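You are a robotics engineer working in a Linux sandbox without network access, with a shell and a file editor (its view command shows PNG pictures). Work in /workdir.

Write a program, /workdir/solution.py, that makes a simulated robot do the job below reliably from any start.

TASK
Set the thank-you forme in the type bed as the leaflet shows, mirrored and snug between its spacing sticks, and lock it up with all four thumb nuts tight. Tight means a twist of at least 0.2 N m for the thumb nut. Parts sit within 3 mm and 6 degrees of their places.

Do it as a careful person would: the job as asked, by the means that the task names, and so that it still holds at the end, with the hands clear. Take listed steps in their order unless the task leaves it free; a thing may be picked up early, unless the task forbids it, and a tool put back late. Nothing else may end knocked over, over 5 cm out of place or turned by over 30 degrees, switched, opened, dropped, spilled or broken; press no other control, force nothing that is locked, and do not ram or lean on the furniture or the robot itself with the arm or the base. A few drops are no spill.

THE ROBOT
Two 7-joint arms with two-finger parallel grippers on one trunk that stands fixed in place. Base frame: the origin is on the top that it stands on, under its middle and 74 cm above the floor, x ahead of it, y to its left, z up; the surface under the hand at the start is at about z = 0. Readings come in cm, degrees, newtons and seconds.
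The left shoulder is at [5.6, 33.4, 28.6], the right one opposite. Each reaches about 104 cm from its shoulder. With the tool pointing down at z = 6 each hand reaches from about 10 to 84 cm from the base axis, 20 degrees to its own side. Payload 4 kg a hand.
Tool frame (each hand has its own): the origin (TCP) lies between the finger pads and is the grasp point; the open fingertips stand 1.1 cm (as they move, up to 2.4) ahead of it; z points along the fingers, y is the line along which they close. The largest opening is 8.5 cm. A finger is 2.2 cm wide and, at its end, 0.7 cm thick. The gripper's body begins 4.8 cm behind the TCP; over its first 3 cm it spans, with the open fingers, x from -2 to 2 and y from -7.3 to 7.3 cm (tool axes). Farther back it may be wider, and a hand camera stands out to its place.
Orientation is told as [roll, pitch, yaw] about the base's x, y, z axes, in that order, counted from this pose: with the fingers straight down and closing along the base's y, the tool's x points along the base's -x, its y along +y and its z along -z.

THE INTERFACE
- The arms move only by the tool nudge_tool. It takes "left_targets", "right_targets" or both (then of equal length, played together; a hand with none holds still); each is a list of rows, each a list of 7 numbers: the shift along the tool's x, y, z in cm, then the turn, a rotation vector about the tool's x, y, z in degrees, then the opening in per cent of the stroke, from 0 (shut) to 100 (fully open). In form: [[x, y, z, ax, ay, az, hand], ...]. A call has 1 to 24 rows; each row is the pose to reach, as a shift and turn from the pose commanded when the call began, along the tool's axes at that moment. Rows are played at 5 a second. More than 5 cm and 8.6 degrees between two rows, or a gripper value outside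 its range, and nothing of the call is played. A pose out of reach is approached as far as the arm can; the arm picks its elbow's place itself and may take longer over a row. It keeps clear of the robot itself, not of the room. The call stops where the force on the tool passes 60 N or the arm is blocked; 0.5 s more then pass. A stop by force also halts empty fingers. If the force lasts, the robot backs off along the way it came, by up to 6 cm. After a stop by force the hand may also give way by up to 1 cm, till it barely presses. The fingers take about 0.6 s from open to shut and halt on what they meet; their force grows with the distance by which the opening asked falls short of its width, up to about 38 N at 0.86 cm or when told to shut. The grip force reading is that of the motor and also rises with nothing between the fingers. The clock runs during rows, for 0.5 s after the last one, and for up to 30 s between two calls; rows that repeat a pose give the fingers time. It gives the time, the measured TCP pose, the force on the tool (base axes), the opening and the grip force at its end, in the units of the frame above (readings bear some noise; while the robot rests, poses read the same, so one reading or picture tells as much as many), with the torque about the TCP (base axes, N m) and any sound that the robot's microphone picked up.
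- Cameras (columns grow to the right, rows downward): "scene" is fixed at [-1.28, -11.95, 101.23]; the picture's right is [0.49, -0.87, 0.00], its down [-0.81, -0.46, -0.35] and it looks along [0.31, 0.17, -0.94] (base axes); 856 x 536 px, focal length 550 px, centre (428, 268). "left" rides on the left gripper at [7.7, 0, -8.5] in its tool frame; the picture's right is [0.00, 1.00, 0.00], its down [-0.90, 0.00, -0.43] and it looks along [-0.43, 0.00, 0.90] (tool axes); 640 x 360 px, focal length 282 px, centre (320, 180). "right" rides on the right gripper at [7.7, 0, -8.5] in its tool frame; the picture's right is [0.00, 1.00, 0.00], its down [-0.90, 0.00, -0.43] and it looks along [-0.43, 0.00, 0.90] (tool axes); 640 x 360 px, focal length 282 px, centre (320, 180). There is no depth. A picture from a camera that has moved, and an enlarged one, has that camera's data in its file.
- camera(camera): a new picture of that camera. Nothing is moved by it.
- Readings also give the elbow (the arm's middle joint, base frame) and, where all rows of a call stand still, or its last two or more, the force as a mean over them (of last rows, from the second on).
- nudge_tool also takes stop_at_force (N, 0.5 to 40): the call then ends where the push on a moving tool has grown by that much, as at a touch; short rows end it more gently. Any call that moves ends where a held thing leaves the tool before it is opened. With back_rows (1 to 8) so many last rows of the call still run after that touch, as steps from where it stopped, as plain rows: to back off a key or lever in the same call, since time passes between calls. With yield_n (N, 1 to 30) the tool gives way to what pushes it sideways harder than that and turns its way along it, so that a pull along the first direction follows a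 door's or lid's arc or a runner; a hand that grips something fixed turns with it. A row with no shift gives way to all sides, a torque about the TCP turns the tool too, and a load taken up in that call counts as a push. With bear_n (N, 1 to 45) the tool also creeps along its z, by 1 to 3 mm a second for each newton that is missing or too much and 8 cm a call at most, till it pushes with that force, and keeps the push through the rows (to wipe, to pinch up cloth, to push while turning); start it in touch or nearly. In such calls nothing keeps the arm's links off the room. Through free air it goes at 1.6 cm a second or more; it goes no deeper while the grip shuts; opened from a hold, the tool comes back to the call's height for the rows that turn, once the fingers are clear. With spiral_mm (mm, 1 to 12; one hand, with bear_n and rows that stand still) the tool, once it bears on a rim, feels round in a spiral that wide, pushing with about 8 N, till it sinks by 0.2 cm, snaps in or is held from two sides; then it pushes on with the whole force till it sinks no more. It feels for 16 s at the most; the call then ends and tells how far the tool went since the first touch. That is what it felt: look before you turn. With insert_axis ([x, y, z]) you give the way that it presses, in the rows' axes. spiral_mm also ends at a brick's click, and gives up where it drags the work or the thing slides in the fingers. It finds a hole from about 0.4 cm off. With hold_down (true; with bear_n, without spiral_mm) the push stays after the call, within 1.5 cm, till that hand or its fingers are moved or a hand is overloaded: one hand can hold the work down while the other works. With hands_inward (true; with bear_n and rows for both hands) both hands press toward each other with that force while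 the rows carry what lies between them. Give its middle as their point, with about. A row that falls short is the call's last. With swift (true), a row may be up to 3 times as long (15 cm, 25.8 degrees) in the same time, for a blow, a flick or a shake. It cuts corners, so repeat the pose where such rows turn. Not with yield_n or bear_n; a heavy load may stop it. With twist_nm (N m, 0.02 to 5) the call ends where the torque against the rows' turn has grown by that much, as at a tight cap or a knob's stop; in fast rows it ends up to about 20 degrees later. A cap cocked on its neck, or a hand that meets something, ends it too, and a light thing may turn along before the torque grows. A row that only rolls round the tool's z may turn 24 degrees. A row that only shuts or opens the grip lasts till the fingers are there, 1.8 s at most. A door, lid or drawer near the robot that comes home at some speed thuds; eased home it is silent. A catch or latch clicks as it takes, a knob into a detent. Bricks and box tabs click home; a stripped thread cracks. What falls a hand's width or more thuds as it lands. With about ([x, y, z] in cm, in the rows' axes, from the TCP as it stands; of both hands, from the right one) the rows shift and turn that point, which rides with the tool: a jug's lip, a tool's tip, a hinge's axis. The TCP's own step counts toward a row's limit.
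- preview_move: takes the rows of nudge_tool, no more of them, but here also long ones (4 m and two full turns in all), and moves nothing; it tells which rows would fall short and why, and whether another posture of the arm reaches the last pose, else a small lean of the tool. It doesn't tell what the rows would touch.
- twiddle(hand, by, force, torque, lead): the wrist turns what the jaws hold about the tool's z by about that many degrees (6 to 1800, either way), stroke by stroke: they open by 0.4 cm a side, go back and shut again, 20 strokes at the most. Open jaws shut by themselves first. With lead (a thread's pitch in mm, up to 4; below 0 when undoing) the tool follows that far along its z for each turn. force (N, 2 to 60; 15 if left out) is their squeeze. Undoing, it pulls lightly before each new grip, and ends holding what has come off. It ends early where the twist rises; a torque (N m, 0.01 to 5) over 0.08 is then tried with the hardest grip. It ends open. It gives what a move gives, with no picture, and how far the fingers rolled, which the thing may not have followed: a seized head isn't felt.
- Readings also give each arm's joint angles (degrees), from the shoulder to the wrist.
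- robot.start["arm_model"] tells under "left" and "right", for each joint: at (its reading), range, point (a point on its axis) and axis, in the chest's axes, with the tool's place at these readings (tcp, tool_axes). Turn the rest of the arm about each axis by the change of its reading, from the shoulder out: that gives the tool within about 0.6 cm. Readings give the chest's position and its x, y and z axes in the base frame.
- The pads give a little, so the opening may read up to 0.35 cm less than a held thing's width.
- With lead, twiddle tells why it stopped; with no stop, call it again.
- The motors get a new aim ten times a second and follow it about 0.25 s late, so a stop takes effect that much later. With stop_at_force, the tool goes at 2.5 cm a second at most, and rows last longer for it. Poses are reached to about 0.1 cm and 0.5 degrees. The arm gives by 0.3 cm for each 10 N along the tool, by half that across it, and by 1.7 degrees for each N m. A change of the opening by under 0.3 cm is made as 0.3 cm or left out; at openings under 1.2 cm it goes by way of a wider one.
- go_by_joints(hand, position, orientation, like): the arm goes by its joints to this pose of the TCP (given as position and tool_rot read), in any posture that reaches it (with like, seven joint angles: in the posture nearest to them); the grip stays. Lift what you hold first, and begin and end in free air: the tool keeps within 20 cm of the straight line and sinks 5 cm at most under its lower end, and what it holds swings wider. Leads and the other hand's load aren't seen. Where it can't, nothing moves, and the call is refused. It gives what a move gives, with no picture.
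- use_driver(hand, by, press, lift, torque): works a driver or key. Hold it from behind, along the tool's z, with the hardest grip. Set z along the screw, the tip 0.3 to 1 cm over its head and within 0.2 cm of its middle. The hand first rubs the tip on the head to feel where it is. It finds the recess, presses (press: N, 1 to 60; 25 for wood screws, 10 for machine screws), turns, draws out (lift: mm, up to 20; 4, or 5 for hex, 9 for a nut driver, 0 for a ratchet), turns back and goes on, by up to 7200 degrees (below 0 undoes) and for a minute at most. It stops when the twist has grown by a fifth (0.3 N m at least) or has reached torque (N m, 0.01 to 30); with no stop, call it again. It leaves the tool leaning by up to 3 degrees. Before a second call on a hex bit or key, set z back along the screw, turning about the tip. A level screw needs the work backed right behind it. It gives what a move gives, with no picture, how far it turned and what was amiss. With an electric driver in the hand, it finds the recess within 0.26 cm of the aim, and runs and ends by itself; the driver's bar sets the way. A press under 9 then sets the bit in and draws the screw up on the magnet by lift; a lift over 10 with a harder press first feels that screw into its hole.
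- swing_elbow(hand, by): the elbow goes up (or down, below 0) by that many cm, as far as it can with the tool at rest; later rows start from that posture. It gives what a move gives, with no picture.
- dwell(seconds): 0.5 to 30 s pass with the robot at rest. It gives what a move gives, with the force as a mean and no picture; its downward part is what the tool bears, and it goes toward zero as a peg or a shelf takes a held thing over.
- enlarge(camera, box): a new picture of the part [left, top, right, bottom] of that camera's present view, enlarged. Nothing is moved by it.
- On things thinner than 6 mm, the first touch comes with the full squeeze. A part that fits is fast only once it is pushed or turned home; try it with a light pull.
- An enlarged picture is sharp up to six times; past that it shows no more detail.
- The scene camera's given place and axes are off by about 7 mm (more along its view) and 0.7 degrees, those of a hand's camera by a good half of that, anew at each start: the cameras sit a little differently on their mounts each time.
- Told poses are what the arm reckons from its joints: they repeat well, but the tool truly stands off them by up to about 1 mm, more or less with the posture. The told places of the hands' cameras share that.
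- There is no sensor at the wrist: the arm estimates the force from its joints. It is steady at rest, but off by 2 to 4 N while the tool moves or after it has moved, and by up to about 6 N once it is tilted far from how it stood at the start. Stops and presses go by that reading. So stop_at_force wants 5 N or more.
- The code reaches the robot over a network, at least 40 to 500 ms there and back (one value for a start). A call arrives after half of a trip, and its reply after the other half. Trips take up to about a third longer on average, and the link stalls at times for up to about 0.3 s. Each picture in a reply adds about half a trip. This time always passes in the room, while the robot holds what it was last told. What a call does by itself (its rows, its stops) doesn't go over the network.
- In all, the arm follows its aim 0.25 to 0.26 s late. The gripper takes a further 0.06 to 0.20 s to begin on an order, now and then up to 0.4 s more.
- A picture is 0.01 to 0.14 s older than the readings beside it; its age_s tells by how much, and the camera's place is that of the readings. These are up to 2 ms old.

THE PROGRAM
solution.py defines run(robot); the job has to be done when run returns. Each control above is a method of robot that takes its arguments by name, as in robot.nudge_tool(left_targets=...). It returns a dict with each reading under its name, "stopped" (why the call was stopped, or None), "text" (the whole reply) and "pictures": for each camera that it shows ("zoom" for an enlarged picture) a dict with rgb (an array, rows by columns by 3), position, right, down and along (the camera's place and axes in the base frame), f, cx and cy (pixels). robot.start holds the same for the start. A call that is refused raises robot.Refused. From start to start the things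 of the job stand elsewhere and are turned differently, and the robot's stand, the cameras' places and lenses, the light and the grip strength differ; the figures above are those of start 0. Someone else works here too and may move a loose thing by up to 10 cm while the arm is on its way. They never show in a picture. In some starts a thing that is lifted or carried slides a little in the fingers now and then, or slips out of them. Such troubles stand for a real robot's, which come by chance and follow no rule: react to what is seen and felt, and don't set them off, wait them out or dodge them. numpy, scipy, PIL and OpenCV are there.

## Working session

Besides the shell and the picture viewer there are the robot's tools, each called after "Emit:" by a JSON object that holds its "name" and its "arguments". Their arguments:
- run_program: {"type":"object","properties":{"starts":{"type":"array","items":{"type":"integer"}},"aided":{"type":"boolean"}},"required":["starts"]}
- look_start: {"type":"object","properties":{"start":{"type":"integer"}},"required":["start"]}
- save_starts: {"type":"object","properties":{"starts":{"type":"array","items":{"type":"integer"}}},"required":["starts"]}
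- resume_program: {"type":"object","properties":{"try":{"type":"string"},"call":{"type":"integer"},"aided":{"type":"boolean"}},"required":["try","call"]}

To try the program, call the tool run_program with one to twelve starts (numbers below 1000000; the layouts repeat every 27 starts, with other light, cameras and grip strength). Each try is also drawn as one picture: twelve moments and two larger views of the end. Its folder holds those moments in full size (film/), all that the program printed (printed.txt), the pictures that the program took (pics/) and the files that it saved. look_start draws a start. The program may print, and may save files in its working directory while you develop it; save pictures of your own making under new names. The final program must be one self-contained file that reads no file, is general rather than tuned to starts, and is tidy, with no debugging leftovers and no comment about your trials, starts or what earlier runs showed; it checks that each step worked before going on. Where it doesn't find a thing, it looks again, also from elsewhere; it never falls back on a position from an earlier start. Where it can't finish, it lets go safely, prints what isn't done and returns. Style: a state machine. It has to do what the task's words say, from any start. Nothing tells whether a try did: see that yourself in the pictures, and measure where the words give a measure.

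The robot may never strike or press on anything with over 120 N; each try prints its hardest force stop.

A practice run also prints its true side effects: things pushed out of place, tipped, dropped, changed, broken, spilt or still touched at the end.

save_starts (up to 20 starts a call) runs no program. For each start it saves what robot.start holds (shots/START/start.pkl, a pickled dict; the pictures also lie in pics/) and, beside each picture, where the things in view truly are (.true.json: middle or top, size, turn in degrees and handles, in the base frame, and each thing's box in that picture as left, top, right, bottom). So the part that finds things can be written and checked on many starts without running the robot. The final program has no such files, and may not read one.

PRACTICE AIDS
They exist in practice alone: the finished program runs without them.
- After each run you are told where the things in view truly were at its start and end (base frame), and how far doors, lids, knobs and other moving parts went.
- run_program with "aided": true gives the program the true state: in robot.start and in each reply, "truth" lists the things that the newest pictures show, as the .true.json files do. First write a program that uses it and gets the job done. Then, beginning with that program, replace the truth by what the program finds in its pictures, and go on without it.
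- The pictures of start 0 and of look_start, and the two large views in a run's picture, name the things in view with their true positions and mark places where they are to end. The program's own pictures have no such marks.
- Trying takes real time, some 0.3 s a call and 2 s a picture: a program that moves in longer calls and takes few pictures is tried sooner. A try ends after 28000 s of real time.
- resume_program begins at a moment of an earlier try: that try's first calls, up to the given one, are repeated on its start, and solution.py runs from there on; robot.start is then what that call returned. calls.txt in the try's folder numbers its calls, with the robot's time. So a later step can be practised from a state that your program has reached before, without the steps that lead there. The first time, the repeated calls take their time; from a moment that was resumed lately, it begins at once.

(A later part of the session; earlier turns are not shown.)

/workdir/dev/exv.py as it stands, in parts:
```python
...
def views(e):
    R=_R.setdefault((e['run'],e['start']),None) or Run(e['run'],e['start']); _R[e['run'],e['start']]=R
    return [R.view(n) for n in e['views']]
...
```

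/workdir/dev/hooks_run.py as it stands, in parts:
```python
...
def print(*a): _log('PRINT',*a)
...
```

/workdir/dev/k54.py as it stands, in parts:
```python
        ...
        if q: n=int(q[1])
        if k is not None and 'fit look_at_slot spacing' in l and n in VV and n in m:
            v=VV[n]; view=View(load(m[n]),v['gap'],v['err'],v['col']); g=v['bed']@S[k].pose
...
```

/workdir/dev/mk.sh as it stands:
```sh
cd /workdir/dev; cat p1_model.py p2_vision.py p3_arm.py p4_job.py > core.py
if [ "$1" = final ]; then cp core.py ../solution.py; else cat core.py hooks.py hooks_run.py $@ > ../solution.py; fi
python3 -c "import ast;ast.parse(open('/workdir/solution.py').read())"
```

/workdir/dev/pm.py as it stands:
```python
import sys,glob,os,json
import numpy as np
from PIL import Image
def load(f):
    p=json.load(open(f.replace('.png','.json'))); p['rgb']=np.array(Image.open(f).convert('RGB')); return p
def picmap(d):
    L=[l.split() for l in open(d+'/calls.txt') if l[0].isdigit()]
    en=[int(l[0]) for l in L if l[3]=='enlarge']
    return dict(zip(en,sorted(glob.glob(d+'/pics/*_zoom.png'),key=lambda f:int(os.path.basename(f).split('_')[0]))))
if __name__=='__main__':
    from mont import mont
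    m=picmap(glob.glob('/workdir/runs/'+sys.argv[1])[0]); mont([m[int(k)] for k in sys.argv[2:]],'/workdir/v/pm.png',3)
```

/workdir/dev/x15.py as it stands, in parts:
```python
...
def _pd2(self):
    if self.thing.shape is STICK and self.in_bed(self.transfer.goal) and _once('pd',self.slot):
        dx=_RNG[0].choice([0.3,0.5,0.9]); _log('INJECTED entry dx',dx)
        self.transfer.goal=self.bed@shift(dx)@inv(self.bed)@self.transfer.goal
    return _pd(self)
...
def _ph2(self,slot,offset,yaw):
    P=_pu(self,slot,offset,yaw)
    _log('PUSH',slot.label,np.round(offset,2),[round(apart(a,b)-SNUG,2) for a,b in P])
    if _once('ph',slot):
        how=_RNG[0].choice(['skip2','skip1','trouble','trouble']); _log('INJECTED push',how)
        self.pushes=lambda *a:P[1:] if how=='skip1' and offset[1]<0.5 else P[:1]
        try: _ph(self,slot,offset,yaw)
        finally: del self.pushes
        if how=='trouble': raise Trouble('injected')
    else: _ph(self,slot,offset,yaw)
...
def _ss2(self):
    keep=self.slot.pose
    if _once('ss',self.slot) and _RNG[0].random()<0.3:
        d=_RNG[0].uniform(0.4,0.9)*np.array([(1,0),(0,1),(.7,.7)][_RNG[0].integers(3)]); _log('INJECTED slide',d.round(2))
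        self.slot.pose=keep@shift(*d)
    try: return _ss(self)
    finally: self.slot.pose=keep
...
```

```bash
cd /workdir/runs; df -h . | tail -1; for p in $(ls | cut -c1-3 | uniq); do d=$(ls -d ${p}_* | head -1); echo -n "$p:$(ls -d ${p}_*|wc -l):$(ls $d | cut -c1-2 | tr -d '\n'):$(ls $d/pics 2>/dev/null| wc -l) "; done
```

```text
/dev/vda        252G  8.7G   73G  11% /
002:1:cafipiprso:2 003:1:cafiloprso:0 004:1:cafiprso:0 005:1:cafiloprso:0 006:4:cafiloprsovi:0 007:1:filoprso:0 008:1:cafiloprsovi:0 009:1:cafiloprsovi:0 010:1:cafiloprso:0 011:1:cafiloprsovi:0 012:8:cafiloprsnsovi:0 013:12:caexfiloprsnsovi:0 014:12:caexfiloprsnsovi:0 015:1:cafiprso:0 016:1:cafiloprso:0 017:1:cafiloprso:0 018:1:caexfiloprsnsovi:0 019:12:caexfiloprsnsovi:0 020:8:caexfiloprsnsovi:0 021:12:caexfiloprsnsovi:0 022:3:caexfifilelopiprsnsovi:14 023:3:caexfifilopiprsnsovi:46 024:12:caexfifilopiprsnsovi:480 025:1:cafifiprsotq:0 026:1:cafifiloprso:0 027:1:cafifiloprso:0 028:1:cafifiloprso:0 029:1:cafifiloprso:0 030:1:cafifiloprso:0 031:1:cafifiloprso:0 032:8:caexfifilopiprsnsovi:408 036:12:caexfifilopiprsnsovi:26 037:12:cafifipiprso:912 038:12:cafifipiprso:460 039:2:caexfifilopiprsnsovi:224 044:5:caexfifilopiprsnsovi:84 045:12:cafifipiprso:416 046:1:caexfifilopiprsnsovi:2 047:1:cafifilopiprso:8 048:1:caexfifilopiprsnsovi:166 049:1:exlopiprsnsovi:204 050:1:caexfifilopiprsnsovi:66 051:12:cafifipiprso:416 052:1:caexfifilopiprsnsovi:118 053:8:caexfifilopiprsnsovi:564 
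```

```bash
cd /workdir/runs; for d in 024_start56 $(ls -d 032_* | head -1) $(ls -d 036_* | head -1) $(ls -d 039_* | head -1); do echo $d; grep -A5 "STATE check spacing stick 2" $d/log.txt | cut -c1-110; done; cd ../dev; python3 - <<'E'
import pickle,glob
from pm import *
d=glob.glob('/workdir/runs/032_*')[0]; m=picmap(d); VV={v['n']:v for v in pickle.load(open(d+'/views.pkl','rb'))}
n=list(m)[60]; print(len(m),len(VV),load(m[n])['position'],VV[n]['tool'][:3,3])
E
```

```text
024_start56
STATE check spacing stick 2 #411 real 679
   #412 look left f368
  fit look_at_bed bed [-0.01, -0.01, -0.03, -0.0, 0.0, 0.0] q0.77
   #413 look left f441
  fit sees_placed spacing stick [0.27, -0.08, -0.0, -0.0, 0.0, 0.45] q0.93
   #414 nudge l n9  [40.82,16.41,18.45] [0.0,0.0,89.9] [-0.4,-0.2,-1.4] 8.53 q [-21 108  53  56] t749  
--
STATE check spacing stick 2 #475 real 814
   #476 look left f370
  fit look_at_bed bed [-0.0, -0.01, 0.01, 0.0, 0.0, 0.02] q0.79
   #477 look left f442
  fit sees_placed spacing stick [-0.02, 0.04, -0.01, 0.0, -0.0, 0.19] q0.98
STATE accept spacing stick 2 #477 real 816
032_start54
STATE check spacing stick 2 #273 real 366
   #274 look left f376
  fit look_at_bed bed [0.02, -0.01, 0.02, 0.0, 0.0, -0.06] q0.85
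   #275 look left f446
  fit sees_placed spacing stick [-0.02, 0.11, -0.0, -0.0, -0.0, -0.01] q0.90
STATE accept spacing stick 2 #275 real 367
036_start0
039_start22
242 248 [38.75, -12.26, 21.38] [38.8  -4.71 12.91]
```

```bash
cd /workdir/dev; sed -i "s/'fit look_at_slot spacing' in l/re.search('fit (look_at_slot|sees_placed) spacing',l)/" k54.py; python3 k54.py 022 023 024 032 036 039 044 052| tail -40
```

```text
024_start57 check 0 98 [0.54 0.73 0.4  0.78 0.91 0.95]
024_start57 check 0 101 [ 0.55 -0.97  0.4   0.67  0.59  0.68]
90 (array([0. , 0.4]), array([88,  2]))
```

```bash
cd /workdir/dev; sed -i 's/_RNG\[0\].random()<0.3/_RNG[0].random()<0.1/; s/\[round(apart(a,b)-SNUG,2) for/[round(float(apart(a,b))-SNUG,2) for/' x15.py; sh mk.sh x15.py; awk 'length>118' p?_*.py
```

```text
(no output)
```

Emit:
{"name": "run_program", "arguments": {"starts": [57,2,7,12,17,23], "aided": true}}

```text
start 57: the program ran to its end; ended at 903 s after 552 calls; force stops 0; side effects: none; picture: runs/054_start57/film.png
truly, at the start (base frame, cm): spacing stick middle [11.9, 19.3, 0.7], turned -136.0 degrees; letter t type middle [59.7, 49.7, 1.7], turned -161.0 degrees; letter h type middle [73.3, 46.9, 1.7], turned 19.0 degrees; letter a type middle [51.7, 54.4, 1.7], turned -158.0 degrees; letter n type middle [63.1, 58.3, 1.7], turned -161.0 degrees; letter k type middle [56.2, 41.2, 1.7], turned 17.0 degrees; spacing stick middle [15.7, 17.3, 0.7], turned -124.0 degrees; heart ornament middle [71.0, 53.6, 1.7], turned -165.0 degrees; letter y type middle [67.6, 45.0, 1.7], turned -161.0 degrees; letter o type middle [57.4, 56.3, 1.7], turned -159.0 degrees; letter u type middle [54.0, 47.8, 1.7], turned 19.0 degrees; heart ornament middle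 [68.8, 60.2, 1.7], turned 23.0 degrees; spacing stick middle [27.7, 13.3, 0.7], turned -117.0 degrees; lock bar middle [21.1, 39.7, 0.7], turned -24.0 degrees; lock bar middle [18.2, -10.4, 0.7], turned -17.0 degrees; thumb nut middle [5.4, 19.2, 0.8], turned -135.0 degrees
truly, at the end (base frame, cm): spacing stick middle [38.7, 29.0, 1.7], turned 45.0 degrees; letter t type middle [39.8, 20.4, 2.2], turned -135.0 degrees; letter h type middle [41.6, 22.2, 2.2], turned -135.0 degrees; letter a type middle [43.6, 24.1, 2.2], turned -135.0 degrees; letter n type middle [45.4, 26.0, 2.2], turned -135.0 degrees; letter k type middle [47.2, 27.8, 2.2], turned -135.0 degrees; spacing stick middle [42.0, 25.8, 1.7], turned -135.0 degrees; heart ornament middle [36.5, 23.6, 2.2], turned -135.0 degrees; letter y type middle [38.3, 25.4, 2.2], turned -135.0 degrees; letter o type middle [40.2, 27.2, 2.2], turned -135.0 degrees; letter u type middle [42.2, 29.2, 2.2], turned -135.0 degrees; heart ornament middle [44.1, 31.2, 2.2], turned -135.0 degrees; spacing stick middle [45.2, 22.5, 1.7], turned 45.0 degrees; lock bar middle [48.4, 32.2, 1.7], turned 135.0 degrees; lock bar middle [36.5, 31.3, 1.7], turned -135.0 degrees; thumb nut middle [5.4, 19.2, 0.8], turned -135.0 degrees

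start 2: the program ran to its end; ended at 1286 s after 632 calls; force stops 0; side effects: none; picture: runs/054_start2/film.png
truly, at the start (base frame, cm): spacing stick middle [22.4, 24.1, 0.7], turned -103.0 degrees; letter t type middle [55.5, 46.0, 1.7], turned -114.0 degrees; letter h type middle [66.7, 54.2, 1.7], turned 66.0 degrees; letter a type middle [46.7, 43.4, 1.7], turned -111.0 degrees; letter n type middle [51.5, 54.4, 1.7], turned -114.0 degrees; letter k type middle [59.5, 37.7, 1.7], turned 64.0 degrees; spacing stick middle [15.1, 8.3, 0.7], turned -145.0 degrees; heart ornament middle [60.3, 57.0, 1.7], turned -118.0 degrees; letter y type middle [64.3, 48.7, 1.7], turned -114.0 degrees; letter o type middle [49.1, 48.9, 1.7], turned -112.0 degrees; letter u type middle [53.1, 40.6, 1.7], turned 66.0 degrees; heart ornament middle [53.9, 59.8, 1.7], turned 70.0 degrees; spacing stick middle [22.0, 8.4, 0.7], turned -137.0 degrees; lock bar middle [30.4, 4.9, 0.7], turned 121.0 degrees; lock bar middle [4.2, -9.5, 0.7], turned -131.0 degrees; thumb nut middle [1.6, 11.4, 0.8], turned -121.0 degrees
truly, at the end (base frame, cm): spacing stick middle [45.2, 15.4, 1.7], turned -135.0 degrees; letter t type middle [39.8, 13.3, 2.2], turned -135.0 degrees; letter h type middle [41.6, 15.1, 2.2], turned -135.0 degrees; letter a type middle [43.6, 17.0, 2.2], turned -135.0 degrees; letter n type middle [45.4, 18.9, 2.2], turned -135.0 degrees; letter k type middle [47.2, 20.7, 2.2], turned -135.0 degrees; spacing stick middle [38.7, 22.0, 1.7], turned -135.0 degrees; heart ornament middle [44.1, 24.1, 2.2], turned -135.0 degrees; letter y type middle [38.3, 18.3, 2.2], turned -135.0 degrees; letter o type middle [40.2, 20.2, 2.2],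 turned -135.0 degrees; letter u type middle [42.2, 22.2, 2.2], turned -135.0 degrees; heart ornament middle [36.5, 16.5, 2.2], turned -135.0 degrees; spacing stick middle [42.0, 18.7, 1.7], turned 45.0 degrees; lock bar middle [48.4, 25.2, 1.7], turned 135.0 degrees; lock bar middle [36.4, 24.3, 1.7], turned -135.0 degrees; thumb nut middle [1.6, 11.4, 0.8], turned -121.0 degrees

start 7: the program ran to its end; ended at 1086 s after 669 calls; force stops 0; side effects: none; picture: runs/054_start7/film.png
truly, at the start (base frame, cm): spacing stick middle [24.4, 26.4, 0.7], turned -127.0 degrees; letter t type middle [68.3, 43.7, 1.7], turned -127.0 degrees; letter h type middle [81.1, 49.1, 1.7], turned 53.0 degrees; letter a type middle [59.1, 43.1, 1.7], turned -124.0 degrees; letter n type middle [66.4, 52.7, 1.7], turned -127.0 degrees; letter k type middle [70.3, 34.7, 1.7], turned 51.0 degrees; spacing stick middle [24.9, 18.7, 0.7], turned -131.0 degrees; heart ornament middle [75.6, 53.3, 1.7], turned -131.0 degrees; letter y type middle [77.5, 44.3, 1.7], turned -127.0 degrees; letter o type middle [62.7, 47.9, 1.7], turned -125.0 degrees; letter u type middle [64.7, 38.9, 1.7], turned 53.0 degrees; heart ornament middle [70.0, 57.5, 1.7], turned 57.0 degrees; spacing stick middle [30.3, 14.4, 0.7], turned -131.0 degrees; lock bar middle [41.7, 12.4, 0.7], turned -70.0 degrees; lock bar middle [36.8, -2.7, 0.7], turned 34.0 degrees; thumb nut middle [17.2, 25.6, 0.8], turned -129.0 degrees
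truly, at the end (base frame, cm): spacing stick middle [49.0, 25.8, 1.7], turned -135.0 degrees; letter t type middle [46.9, 20.4, 2.2], turned -135.0 degrees; letter h type middle [48.7, 22.2, 2.2], turned -135.0 degrees; letter a type middle [50.6, 24.1, 2.2], turned -135.0 degrees; letter n type middle [52.5, 26.0, 2.2], turned -135.0 degrees; letter k type middle [54.3, 27.8, 2.2], turned -135.0 degrees; spacing stick middle [45.8, 29.0, 1.7], turned -135.0 degrees; heart ornament middle [51.2, 31.2, 2.2], turned -135.0 degrees; letter y type middle [45.4, 25.4, 2.2], turned -135.0 degrees; letter o type middle [47.3, 27.3, 2.2], turned -135.0 degrees; letter u type middle [49.3, 29.3, 2.2], turned -135.0 degrees; heart ornament middle [43.6, 23.6, 2.2], turned -135.0 degrees; spacing stick middle [52.3, 22.5, 1.7], turned -135.0 degrees; lock bar middle [55.4, 32.2, 1.7], turned 134.0 degrees; lock bar middle [43.5, 31.4, 1.7], turned -135.0 degrees; thumb nut middle [17.2, 25.6, 0.8], turned -129.0 degrees

start 12: the program ran to its end; ended at 947 s after 612 calls; force stops 0; side effects: none; picture: runs/054_start12/film.png
truly, at the start (base frame, cm): spacing stick middle [17.5, 23.7, 0.7], turned -10.0 degrees; letter t type middle [57.3, 43.8, 1.7], turned -156.0 degrees; letter h type middle [71.1, 42.2, 1.7], turned 24.0 degrees; letter a type middle [49.0, 47.7, 1.7], turned -153.0 degrees; letter n type middle [59.9, 52.6, 1.7], turned -156.0 degrees; letter k type middle [54.6, 34.9, 1.7], turned 22.0 degrees; spacing stick middle [22.7, 13.2, 0.7], turned -118.0 degrees; heart ornament middle [68.2, 48.6, 1.7], turned -160.0 degrees; letter y type middle [65.6, 39.8, 1.7], turned -156.0 degrees; letter o type middle [54.4, 50.2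, 1.7], turned -154.0 degrees; letter u type middle [51.8, 41.3, 1.7], turned 24.0 degrees; heart ornament middle [65.4, 55.0, 1.7], turned 28.0 degrees; spacing stick middle [25.4, 3.0, 0.7], turned -131.0 degrees; lock bar middle [36.3, -1.8, 0.7], turned -20.0 degrees; lock bar middle [8.0, -10.3, 0.7], turned -116.0 degrees; thumb nut middle [6.8, 13.1, 0.8], turned -169.0 degrees
truly, at the end (base frame, cm): spacing stick middle [42.3, 18.4, 1.7], turned 45.0 degrees; letter t type middle [43.3, 9.7, 2.2], turned -135.0 degrees; letter h type middle [45.2, 11.6, 2.2], turned -135.0 degrees; letter a type middle [47.1, 13.5, 2.2], turned -135.0 degrees; letter n type middle [48.9, 15.3, 2.2], turned -135.0 degrees; letter k type middle [50.8, 17.2, 2.2], turned -135.0 degrees; spacing stick middle [45.5, 15.2, 1.7], turned -135.0 degrees; heart ornament middle [40.0, 12.9, 2.2], turned -135.0 degrees; letter y type middle [41.8, 14.8, 2.2], turned -135.0 degrees; letter o type middle [43.7, 16.6, 2.2], turned -135.0 degrees; letter u type middle [45.7, 18.6, 2.2], turned -135.0 degrees; heart ornament middle [47.7, 20.5, 2.2], turned -135.0 degrees; spacing stick middle [48.8, 11.9, 1.7], turned 45.0 degrees; lock bar middle [51.9, 21.7, 1.7], turned 135.0 degrees; lock bar middle [39.9, 20.7, 1.7], turned -135.0 degrees; thumb nut middle [6.8, 13.1, 0.8], turned -169.0 degrees

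start 17: the program ran to its end; ended at 1105 s after 669 calls; force stops 0; side effects: none; picture: runs/054_start17/film.png
truly, at the start (base frame, cm): spacing stick middle [18.2, -18.2, 0.7], turned -126.0 degrees; letter t type middle [36.9, 29.8, 1.7], turned -94.0 degrees; letter h type middle [44.8, 41.2, 1.7], turned 86.0 degrees; letter a type middle [29.4, 24.3, 1.7], turned -91.0 degrees; letter n type middle [30.4, 36.3, 1.7], turned -94.0 degrees; letter k type middle [43.4, 23.2, 1.7], turned 84.0 degrees; spacing stick middle [25.2, -27.2, 0.7], turned -94.0 degrees; heart ornament middle [37.8, 41.7, 1.7], turned -98.0 degrees; letter y type middle [44.3, 35.2, 1.7], turned -94.0 degrees; letter o type middle [29.9, 30.3, 1.7], turned -92.0 degrees; letter u type middle [36.4, 23.8, 1.7], turned 86.0 degrees; heart ornament middle [30.8, 42.3, 1.7], turned 90.0 degrees; spacing stick middle [30.6, -21.1, 0.7], turned -73.0 degrees; lock bar middle [40.6, -19.0, 0.7], turned -131.0 degrees; lock bar middle [54.0, -33.9, 0.7], turned -11.0 degrees; thumb nut middle [14.6, -34.8, 0.8], turned -59.0 degrees
truly, at the end (base frame, cm): spacing stick middle [36.4, -2.1, 1.7], turned -90.0 degrees; letter t type middle [38.7, -7.4, 2.2], turned -90.0 degrees; letter h type middle [38.7, -4.9, 2.2], turned -90.0 degrees; letter a type middle [38.7, -2.1, 2.2], turned -90.0 degrees; letter n type middle [38.7, 0.5, 2.2], turned -90.0 degrees; letter k type middle [38.7, 3.1, 2.2], turned -90.0 degrees; spacing stick middle [31.8, -2.1, 1.7], turned -90.0 degrees; heart ornament middle [34.1, -7.5, 2.2], turned -90.0 degrees; letter y type middle [34.1, -5.0, 2.2], turned -90.0 degrees; letter o type middle [34.1, -2.3, 2.2], turned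 -90.0 degrees; letter u type middle [34.1, 0.5, 2.2], turned -90.0 degrees; heart ornament middle [34.1, 3.2, 2.2], turned -90.0 degrees; spacing stick middle [41.1, -2.1, 1.7], turned -90.0 degrees; lock bar middle [36.4, 7.0, 1.7], turned -180.0 degrees; lock bar middle [28.6, -2.0, 1.7], turned -90.0 degrees; thumb nut middle [14.6, -34.8, 0.8], turned -59.0 degrees

start 23: the program ran to its end; ended at 1030 s after 626 calls; force stops 0; side effects: none; picture: runs/054_start23/film.png
truly, at the start (base frame, cm): spacing stick middle [21.7, -16.2, 0.7], turned -62.0 degrees; letter t type middle [33.6, 30.6, 1.7], turned -89.0 degrees; letter h type middle [40.5, 42.6, 1.7], turned 91.0 degrees; letter a type middle [26.7, 24.5, 1.7], turned -86.0 degrees; letter n type middle [26.6, 36.5, 1.7], turned -89.0 degrees; letter k type middle [40.7, 24.6, 1.7], turned 89.0 degrees; spacing stick middle [28.2, -14.5, 0.7], turned -83.0 degrees; heart ornament middle [33.5, 42.6, 1.7], turned -93.0 degrees; letter y type middle [40.6, 36.6, 1.7], turned -89.0 degrees; letter o type middle [26.6, 30.5, 1.7], turned -87.0 degrees; letter u type middle [33.7, 24.6, 1.7], turned 91.0 degrees; heart ornament middle [26.5, 42.5, 1.7], turned 95.0 degrees; spacing stick middle [36.4, -22.6, 0.7], turned -90.0 degrees; lock bar middle [45.3, -20.5, 0.7], turned 69.0 degrees; lock bar middle [25.5, -39.0, 0.7], turned -159.0 degrees; thumb nut middle [22.8, -31.1, 0.8], turned -66.0 degrees
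truly, at the end (base frame, cm): spacing stick middle [36.8, 2.9, 1.7], turned -90.0 degrees; letter t type middle [43.7, -2.4, 2.2], turned -90.0 degrees; letter h type middle [43.7, 0.2, 2.2], turned -90.0 degrees; letter a type middle [43.8, 2.9, 2.2], turned -90.0 degrees; letter n type middle [43.8, 5.5, 2.2], turned -90.0 degrees; letter k type middle [43.8, 8.1, 2.2], turned -90.0 degrees; spacing stick middle [46.1, 2.9, 1.7], turned -90.0 degrees; heart ornament middle [39.1, -2.5, 2.2], turned -90.0 degrees; letter y type middle [39.1, 0.1, 2.2], turned -90.0 degrees; letter o type middle [39.1, 2.7, 2.2], turned -90.0 degrees; letter u type middle [39.1, 5.6, 2.2], turned -90.0 degrees; heart ornament middle [39.1, 8.3, 2.2], turned -90.0 degrees; spacing stick middle [41.4, 2.9, 1.7], turned -90.0 degrees; lock bar middle [41.5, 12.0, 1.7], turned 179.0 degrees; lock bar middle [33.6, 3.0, 1.7], turned -90.0 degrees; thumb nut middle [22.8, -31.1, 0.8], turned -66.0 degrees
```

```bash
cd /workdir/runs; for d in 054_*; do echo "== $d"; grep -E "INJECTED|PUSH|PRINT|STATE (search|drag|tamp)|Traceback" $d/log.txt | sed -E 's/ real [0-9]+//; s/spacing stick/st/; s/INJECTED/INJ/; s/PRINT push_stick: injected//; s/PRINT Not done: thumb nut 1.*//' | cut -c1-80 | tr '\n' ';' | cut -c1-1500; echo; done
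```

```text
== 054_start12
INJ entry dx 0.3;PUSH st 1 [0.86 2.07] [2.62, 1.11];INJ push trouble;;STATE search st 1 #106;PUSH st 1 [0.86 0.05] [0.6, 1.11];INJ slide [0.63 0.  ];STATE search N in line 1 #234;INJ entry dx 0.9;PUSH st 2 [1.21 2.13] [2.68, 1.76];INJ push skip1;PUSH st 2 [ 1.23 -0.03] [0.55, 1.78];INJ slide [0.   0.72];INJ slide [0.41 0.41];INJ entry dx 0.3;PUSH st 3 [0.58 2.13] [2.68, 1.13];INJ push skip1;PUSH st 3 [ 0.52 -0.02] [0.55, 1.07];;

== 054_start17
INJ entry dx 0.9;PUSH st 1 [0.37 2.13] [2.68, 0.92];INJ push trouble;;STATE search st 1 #131;PUSH st 1 [0.31 0.06] [0.61, 0.86];INJ slide [0.37 0.37];INJ entry dx 0.3;PUSH st 2 [0.61 2.11] [2.66, 1.16];INJ push trouble;;STATE search st 2 #323;PUSH st 2 [0.5  0.02] [0.57, 1.05];INJ slide [0.   0.72];STATE search heart in line 2 #499;INJ entry dx 0.3;PUSH st 3 [0.68 2.05] [2.6, 1.23];INJ push trouble;;STATE search st 3 #563;PUSH st 3 [0.73 0.02] [0.57, 1.28];STATE search foot lock bar #620;;

== 054_start2
INJ entry dx 0.9;PUSH st 1 [0.54 2.17] [2.72, 1.09];INJ push trouble;;STATE search st 1 #124;PUSH st 1 [0.45 0.03] [0.58, 1.0];INJ entry dx 0.3;PUSH st 2 [1.74 2.13] [2.68, 2.29];INJ push trouble;;STATE search st 2 #305;PUSH st 2 [ 1.82 -0.06] [0.55, 2.37];INJ entry dx 0.9;PUSH st 3 [1.2  2.06] [2.61, 1.75];INJ push skip1;PUSH st 3 [ 1.25 -0.07] [0.55, 1.8];PRINT carry: the part has slipped out of the fingers;STATE search foot lock bar #556;PRINT carry: the part has slipped out of the fingers;STATE search foot lock bar #581;;

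== 054_start23
INJ entry dx 0.5;PUSH st 1 [0.81 2.16] [2.71, 1.06];INJ push skip1;PUSH st 1 [0.84 0.05] [0.6, 1.09];INJ entry dx 0.3;PUSH st 2 [0.65 2.11] [2.66, 1.2];INJ push trouble;;STATE search st 2 #284;PUSH st 2 [ 0.7 -0. ] [0.55, 1.25];INJ entry dx 0.5;PUSH st 3 [0.85 2.08] [2.63, 1.4];INJ push trouble;;STATE search st 3 #480;PUSH st 3 [0.93 0.01] [0.56, 1.48];PRINT pick: the fingers did not close squarely on the K;STATE search K in line 1 #531;;

== 054_start57
STATE search st 1 #74;INJ entry dx 0.5;PUSH st 1 [0.42 2.09] [2.64, 0.97];INJ push skip2;PUSH st 1 [0.36 0.05] [0.6, 0.91];INJ entry dx 0.9;PUSH st 2 [1.31 2.12] [2.67, 1.86];INJ push skip1;PUSH st 2 [1.39 0.02] [0.57, 1.94];INJ entry dx 0.3;PUSH st 3 [0.73 2.2 ] [2.75, 1.28];INJ push skip1;PUSH st 3 [0.77 0.01] [0.56, 1.32];;

== 054_start7
INJ entry dx 0.3;PUSH st 1 [0.71 2.11] [2.66, 1.11];INJ push skip1;PUSH st 1 [0.73 0.06] [0.61, 1.13];STATE search T in line 1 #125;INJ slide [0.57 0.  ];STATE search K in line 1 #279;INJ entry dx 0.9;PUSH st 2 [1.26 2.14] [2.69, 1.81];INJ push trouble;;STATE search st 2 #348;PUSH st 2 [1.43 0.04] [0.59, 1.98];INJ entry dx 0.3;PUSH st 3 [0.6 2.1] [2.65, 1.15];INJ push trouble;;STATE search st 3 #532;PUSH st 3 [0.58 0.01] [0.56, 1.13];PRINT carry: the part has slipped out of the fingers;STATE search side lock bar #584;PRINT carry: the part has slipped out of the fingers;STATE search foot lock bar #639;;
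```

```bash
cd /workdir/runs; awk '/STATE inspect/{f=1} f' 054_start23/log.txt | grep -vE "nudge|look (left|right)| H \[" | head -60 | cut -c1-170; echo ======; awk '/STATE choose spacing stick 2/{f=1} f' 054_start2/log.txt | grep -vE "nudge|look (left|right)" | head -26 | cut -c1-170
```

```text
STATE inspect heart in line 2 #312 real 468
  fit look_at_bed bed [0.02, 0.04, 0.02, 0.0, 0.0, -0.01] q0.96
  fit look_at_slot T [-0.01, -0.02, 0.0, -0.0, 0.0, 0.14] q0.82
  fit look_at_slot A [-0.0, 0.0, 0.01, 0.0, 0.0, 0.01] q0.78
  fit look_at_slot N [-0.0, 0.01, 0.01, 0.0, -0.0, 0.15] q0.72
  fit look_at_slot K [-0.01, 0.02, 0.01, -0.0, 0.0, -0.02] q0.85
STATE choose heart in line 2 #319 real 474
 plan heart left put_down cost 0 w3.4 open 4.8 (33.40 42.57 3.57 y-93.1 t0.0) -> (37.51 -2.24 2.17 y90.1 t0.0) lean  t0.0)
STATE approach heart in line 2 #319 real 475
 seen heart (33.46 42.56 1.67 y86.7 t0.0) q0.94 ~heart o d(-0.04 -0.04 -0.03) y-0 tilt0
STATE pick heart in line 2 #325 real 485
STATE carry heart in line 2 #327 real 488
  fit measure_hold heart [0.01, 0.03, -0.05, -0.04, 0.38, 0.05] q0.89
  fit measure_hold heart [-0.03, 0.02, -0.0, -0.06, 0.09, 0.06] q0.86
 hold heart (37.69 -2.25 5.71 y90.5 t0.2) q0.00 ~heart o d(-0.01 0.05 0.01) y-0 tilt0
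  fit look_at_bed bed [0.02, 0.06, 0.02, 0.0, 0.0, -0.09] q0.85
STATE put_down heart in line 2 #332 real 498
STATE choose heart in line 2 #335 real 504
 plan heart left slide_sort cost 0 w3.4 open 4.8 (37.53 -1.96 4.88 y-89.9 t0.0) -> (39.13 -2.46 2.17 y90.1 t0.0) lean  t0.0)
STATE approach heart in line 2 #335 real 504
  fit look_at_bed bed [0.01, 0.02, -0.02, -0.01, -0.0, -0.0] q0.83
 seen heart (37.52 -2.13 2.16 y90.1 t0.0) q0.72 ~heart o d(0.02 0.07 -0.04) y0 tilt0
STATE pick heart in line 2 #339 real 507
STATE slide_sort heart in line 2 #341 real 511
STATE check heart in line 2 #344 real 521
  fit look_at_bed bed [-0.01, -0.0, 0.01, -0.0, 0.0, -0.01] q0.87
  fit look_at_slot heart [-0.01, -0.04, -0.0, 0.0, 0.0, -0.08] q0.75
STATE accept heart in line 2 #346 real 522
STATE choose Y in line 2 #346 real 522
 plan Y left put_down cost 0 w3.4 open 4.8 (40.49 36.65 3.57 y-89.2 t0.0) -> (37.53 0.41 2.16 y90.1 t0.0) lean  t0.0)
STATE approach Y in line 2 #346 real 523
 seen Y (40.52 36.66 1.68 y90.7 t0.0) q0.87 ~y type d(-0.08 0.06 -0.02) y-0 tilt0
STATE pick Y in line 2 #349 real 527
STATE carry Y in line 2 #351 real 530
  fit measure_hold Y [-0.05, 0.02, 0.0, -0.0, 0.13, -0.0] q0.84
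  fit measure_hold Y [-0.05, 0.02, 0.0, -0.0, 0.03, -0.01] q0.84
 hold Y (37.54 0.44 5.72 y90.1 t0.3) q0.00 ~y type d(-0.06 0.04 0.02) y0 tilt1
  fit look_at_bed bed [0.01, -0.08, 0.02, 0.0, 0.0, -0.01] q0.80
STATE put_down Y in line 2 #356 real 539
STATE choose Y in line 2 #359 real 545
 plan Y left slide_sort cost 0 w3.4 open 4.8 (37.54 0.52 4.87 y-90.0 t0.0) -> (39.14 0.02 2.17 y90.0 t0.0) lean  t0.0)
STATE approach Y in line 2 #359 real 545
  fit look_at_bed bed [-0.03, 0.01, 0.03, 0.0, 0.0, -0.03] q0.78
 seen Y (37.59 0.29 2.17 y90.1 t0.0) q0.76 ~y type d(-0.01 -0.01 -0.03) y0 tilt0
STATE pick Y in line 2 #363 real 549
STATE slide_sort Y in line 2 #365 real 552
STATE check Y in line 2 #368 real 562
  fit look_at_bed bed [0.01, 0.02, 0.01, -0.0, 0.0, -0.06] q0.83
  fit look_at_slot Y [-0.0, -0.0, 0.01, 0.0, 0.0, 0.12] q0.80
STATE accept Y in line 2 #370 real 563
STATE choose O in line 2 #370 real 563
 plan O right put_down cost 0 w3.4 open 4.8 (26.55 30.46 3.57 y92.9 t0.0) -> (37.53 3.04 2.16 y89.9 t0.0) lean  t0.0)
STATE approach O in line 2 #370 real 564
 seen O (26.56 30.47 1.68 y92.8 t0.0) q0.92 ~o type d(-0.04 -0.03 -0.02) y-0 tilt0
STATE pick O in line 2 #377 real 575
STATE carry O in line 2 #379 real 579
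  fit measure_hold O [0.05, -0.06, -0.05, -0.0, 0.29, -0.04] q0.84
  fit measure_hold O [0.01, -0.06, -0.0, -0.0, 0.05, -0.04] q0.83
 hold O (37.40 3.09 5.65 y90.0 t0.4) q0.00 ~o type d(-0.10 -0.01 0.05) y0 tilt0
  fit look_at_bed bed [-0.04, -0.01, 0.01, 0.0, 0.0, 0.08] q0.87
======
STATE choose spacing stick 2 #275 real 460
 plan spacing stick left put_down cost 0 w1.2 open 2.6 (21.22 7.98 2.71 y-137.2 t5.0) -> (40.66 20.37 1.71 y-135.1 t0.0) lean  t5.0)
STATE approach spacing stick 2 #275 real 461
 seen spacing stick (20.97 7.76 0.69 y42.7 t0.0) q0.68 ~spacing d(1.27 1.26 -0.01) y-0 tilt0
STATE choose spacing stick 2 #280 real 469
 plan spacing stick left put_down cost 0 w1.2 open 2.6 (20.97 7.76 2.72 y-137.3 t0.0) -> (40.66 20.37 1.71 y-135.1 t0.0) lean  t0.0)
STATE approach spacing stick 2 #280 real 469
 seen spacing stick (20.79 7.59 0.69 y42.6 t0.0) q0.69 ~spacing d(1.09 1.09 -0.01) y-0 tilt0
STATE pick spacing stick 2 #283 real 473
STATE carry spacing stick 2 #285 real 477
  fit measure_hold spacing stick [0.41, 0.05, 0.08, 0.01, -0.06, 0.01] q0.80
  fit measure_hold spacing stick [0.42, 0.05, 0.0, 0.01, 0.0, 0.04] q0.80
 hold spacing stick (40.97 20.63 5.21 y-135.0 t0.2) q0.00 ~spacing d(-0.73 -0.77 -0.09) y-0 tilt0
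  fit look_at_bed bed [0.02, -0.02, -0.01, -0.0, 0.0, 0.01] q0.97
INJECTED entry dx 0.3
STATE put_down spacing stick 2 #290 real 489
STATE choose spacing stick 2 #293 real 496
STATE push_stick spacing stick 2 #293 real 496
  fit look_at_bed bed [-0.02, 0.03, 0.01, 0.0, 0.0, 0.02] q1.00
PUSH spacing stick 2 [1.74 2.13] [2.68, 2.29]
INJECTED push trouble
PRINT push_stick: injected
STATE recover spacing stick 2 #303 real 516
   #304 dwell r n0 {'seconds': 1} [34.99,-32.93,13.05] [0.2,0.1,69.8] [2.0,-1.2,-0.3] 1.55 q [ 32 130  38 -95  26  15] t599  
STATE search spacing stick 2 #305 real 518
  fit look_at_bed bed [0.03, 0.05, 0.01, 0.0, 0.0, -0.01] q0.96
```

```bash
cd /workdir/runs; grep "thing spacing" 054_start2/log.txt | cut -c1-150 | head -8; awk '/STATE inspect side/{f=1} f' 054_start23/log.txt | grep -vE "look (left|right)| H \[" | head -48 | cut -c1-150; cd ../dev; python3 pm.py 054_start2 280 283
```

```text
  thing spacing stick (22.31 24.01 0.70 y77.2 t0.0) q1.00 ~spacing d(-0.09 -0.09 -0.00) y0 tilt0
  thing spacing stick (22.01 8.34 0.70 y43.2 t0.0) q0.96 ~spacing d(0.01 -0.06 -0.00) y0 tilt0
  thing spacing stick (15.14 8.22 0.70 y34.9 t0.0) q0.97 ~spacing d(0.04 -0.08 -0.00) y-0 tilt0
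  thing spacing stick (21.38 8.12 0.69 y42.8 t0.0) q0.96 
  thing spacing stick (15.14 8.22 0.70 y34.9 t0.0) q0.97 ~spacing d(0.04 -0.08 -0.00) y-0 tilt0
  thing spacing stick (45.44 15.74 1.66 y45.0 t0.0) q0.73 ~spacing d(-0.06 0.04 -0.04) y-0 tilt0
  thing spacing stick (15.14 8.22 0.70 y34.9 t0.0) q0.97 ~spacing d(0.04 -0.08 -0.00) y-0 tilt0
  thing spacing stick (43.13 19.92 1.69 y44.9 t0.0) q0.78 ~spacing d(-0.07 0.02 -0.01) y180 tilt0
STATE inspect side lock bar #511 real 819
   #512 nudge l n7  [40.2,5.41,17.21] [-3.9,11.1,119.4] [0.5,0.1,-1.9] 8.5 q [ 13 112  37  30  48  20] t882  
  fit look_at_bed bed [-0.03, 0.01, 0.02, 0.0, 0.0, -0.01] q0.93
  fit look_at_slot T [0.01, -0.01, -0.0, -0.0, 0.0, -0.04] q0.87
  fit look_at_slot A [0.01, 0.11, 0.0, -0.0, 0.0, -0.23] q0.76
  fit look_at_slot N [0.01, 0.16, 0.01, -0.0, 0.0, -0.06] q0.77
  fit look_at_slot K [0.01, 0.26, 0.0, 0.0, 0.0, -0.17] q0.82
   #519 nudge l n4  [42.88,11.05,12.42] [-5.4,11.0,119.5] [0.8,-0.3,0.7] 8.5 q [ 10 118  27  41  38  23] t884  
  fit look_at_bed bed [0.04, 0.01, 0.01, 0.0, 0.0, 0.02] q0.92
  fit look_at_slot K [-0.01, 0.25, 0.01, -0.0, -0.0, -0.02] q0.83
STATE choose K in line 1 #521 real 825
 plan K left slide_sort cost 15 w3.4 open 3.8 (43.72 8.46 5.13 y-89.9 t0.0) -> (43.73 8.01 2.16 y90.1 t0.0) lean  t0.0)
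STATE approach K in line 1 #521 real 825
   #522 nudge l n7  [43.76,8.42,13.14] [0.0,-0.3,90.4] [2.2,0.4,-0.2] 3.85 q [  6 101  49  60  37  31] t886  
  fit look_at_bed bed [-0.02, -0.01, -0.0, 0.0, 0.0, -0.02] q0.91
   #524 nudge l n5  [43.66,8.43,8.12] [-0.4,0.0,89.9] [0.9,1.7,0.3] 3.85 q [  5 104  40  60  36  35] t888  
 seen K (43.71 8.28 2.18 y90.0 t0.0) q0.69 ~k type d(-0.09 0.08 -0.02) y0 tilt0
STATE pick K in line 1 #525 real 828
   #526 nudge l n10 {'stop_at_force': 10} [43.84,8.51,5.16] [0.3,0.0,89.9] [2.7,0.7,2.1] 3.85 q [  4 104  37  61  35  39] t891  
   #527 nudge l n3  [43.64,8.34,5.66] [0.4,0.2,89.8] [-6.6,1.5,13.6] 0.0 q [  4 104  38  61  35  38] t893  
   #528 nudge l n3  [43.63,8.34,5.64] [0.5,0.1,89.8] [0.8,1.6,1.0] 3.82 q [  4 104  38  61  35  38] t895  
PRINT pick: the fingers did not close squarely on the K
STATE recover K in line 1 #528 real 837
   #529 dwell r n0 {'seconds': 1} [15.94,-60.2,13.03] [0.3,-0.1,109.9] [-0.3,0.3,-0.7] 3.74 q [ 36 130  38  17 -40  16] t897  
   #530 nudge l n6  [43.78,8.51,11.52] [0.4,0.2,89.8] [0.9,1.0,-1.1] 3.82 q [  4 102  47  60  35  32] t898  
   #531 nudge l n3  [43.79,8.51,11.51] [0.5,0.2,90.3] [1.0,1.3,-1.1] 8.53 q [  4 102  47  60  35  32] t900  
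STATE search K in line 1 #531 real 839
   #532 nudge l n7  [40.1,5.36,17.15] [-4.2,11.3,119.2] [2.6,2.0,-0.7] 8.53 q [ 11 113  37  28  47  19] t902  
  fit look_at_bed bed [0.01, 0.0, 0.03, 0.0, 0.0, -0.04] q0.92
   #534 nudge l n4  [43.71,10.09,20.24] [-5.7,10.5,119.5] [1.2,-1.5,-1.1] 8.53 q [ 12 109  43  35  41  17] t904  
   #551 nudge l n4  [42.99,11.15,12.27] [-5.2,10.7,119.6] [0.2,-1.2,0.6] 8.53 q [ 11 118  27  42  38  24] t912  
   #553 nudge l n15  [40.86,15.77,13.47] [0.4,0.0,-149.8] [2.1,-0.1,0.1] 8.53 q [ 39 114  47 -32  55  27] t916  
   #555 nudge l n11  [48.86,14.46,13.52] [-0.3,-0.3,149.9] [0.4,-0.2,-1.2] 8.53 q [22 97 53 20 38 33] t919  
 silhouette anywhere [552, 554, 556] from (43.74 8.18 2.15 y89.9 t0.0) -> K (43.70 8.15 2.26 y89.2 t2.6) q0.68 ~k type d(-0.10 -0.05 0.06) y-1 tilt0 u
 seen K (43.76 8.16 2.18 y89.9 t0.0) q0.83 ~k type d(-0.04 -0.04 -0.02) y-0 tilt0
 examined ('K (43.76 8.16 2.18 y89.9 t0.0) q0.83 ~k type d(-0.04 -0.04 -0.02) y-0 tilt0', array([-0., -0.,  1.]))
 case (33.54 33.56 0.01 y90.8 t0.0) found ['E', 'K', 'R', 'b nut', 'b nut', 'b nut', 'b nut', 'k bar', 'k bar']
  thing K (43.76 8.16 2.18 y89.9 t0.0) q0.83 ~k type d(-0.04 -0.04 -0.02) y-0 tilt0
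STATE choose K in line 1 #556 real 869
STATE accept K in line 1 #556 real 869
STATE inspect side lock bar #556 real 869
   #557 nudge l n7  [40.16,5.46,17.23] [-3.9,11.5,119.7] [1.4,1.4,-1.2] 8.53 q [ 13 113  37  30  48  19] t928  
  fit look_at_bed bed [-0.01, -0.02, 0.02, 0.0, 0.0, -0.03] q0.91
  fit look_at_slot T [-0.06, 0.02, -0.0, -0.0, -0.0, 0.26] q0.84
  fit look_at_slot A [-0.02, 0.11, 0.01, -0.0, 0.0, -0.47] q0.78
  fit look_at_slot N [-0.01, 0.13, 0.01, -0.0, 0.0, -0.38] q0.75
  fit look_at_slot heart [-0.08, 0.03, 0.0, 0.0, 0.01, 0.69] q0.69
  fit look_at_slot Y [-0.11, 0.04, -0.0, 0.0, 0.0, 0.79] q0.69Traceback (most recent call last):
  File "/workdir/dev/pm.py", line 12, in <module>
    m=picmap(glob.glob('/workdir/runs/'+sys.argv[1])[0]); mont([m[int(k)] for k in sys.argv[2:]],'/workdir/v/pm.png',3)
                                                                ~^^^^^^^^
KeyError: 280
```

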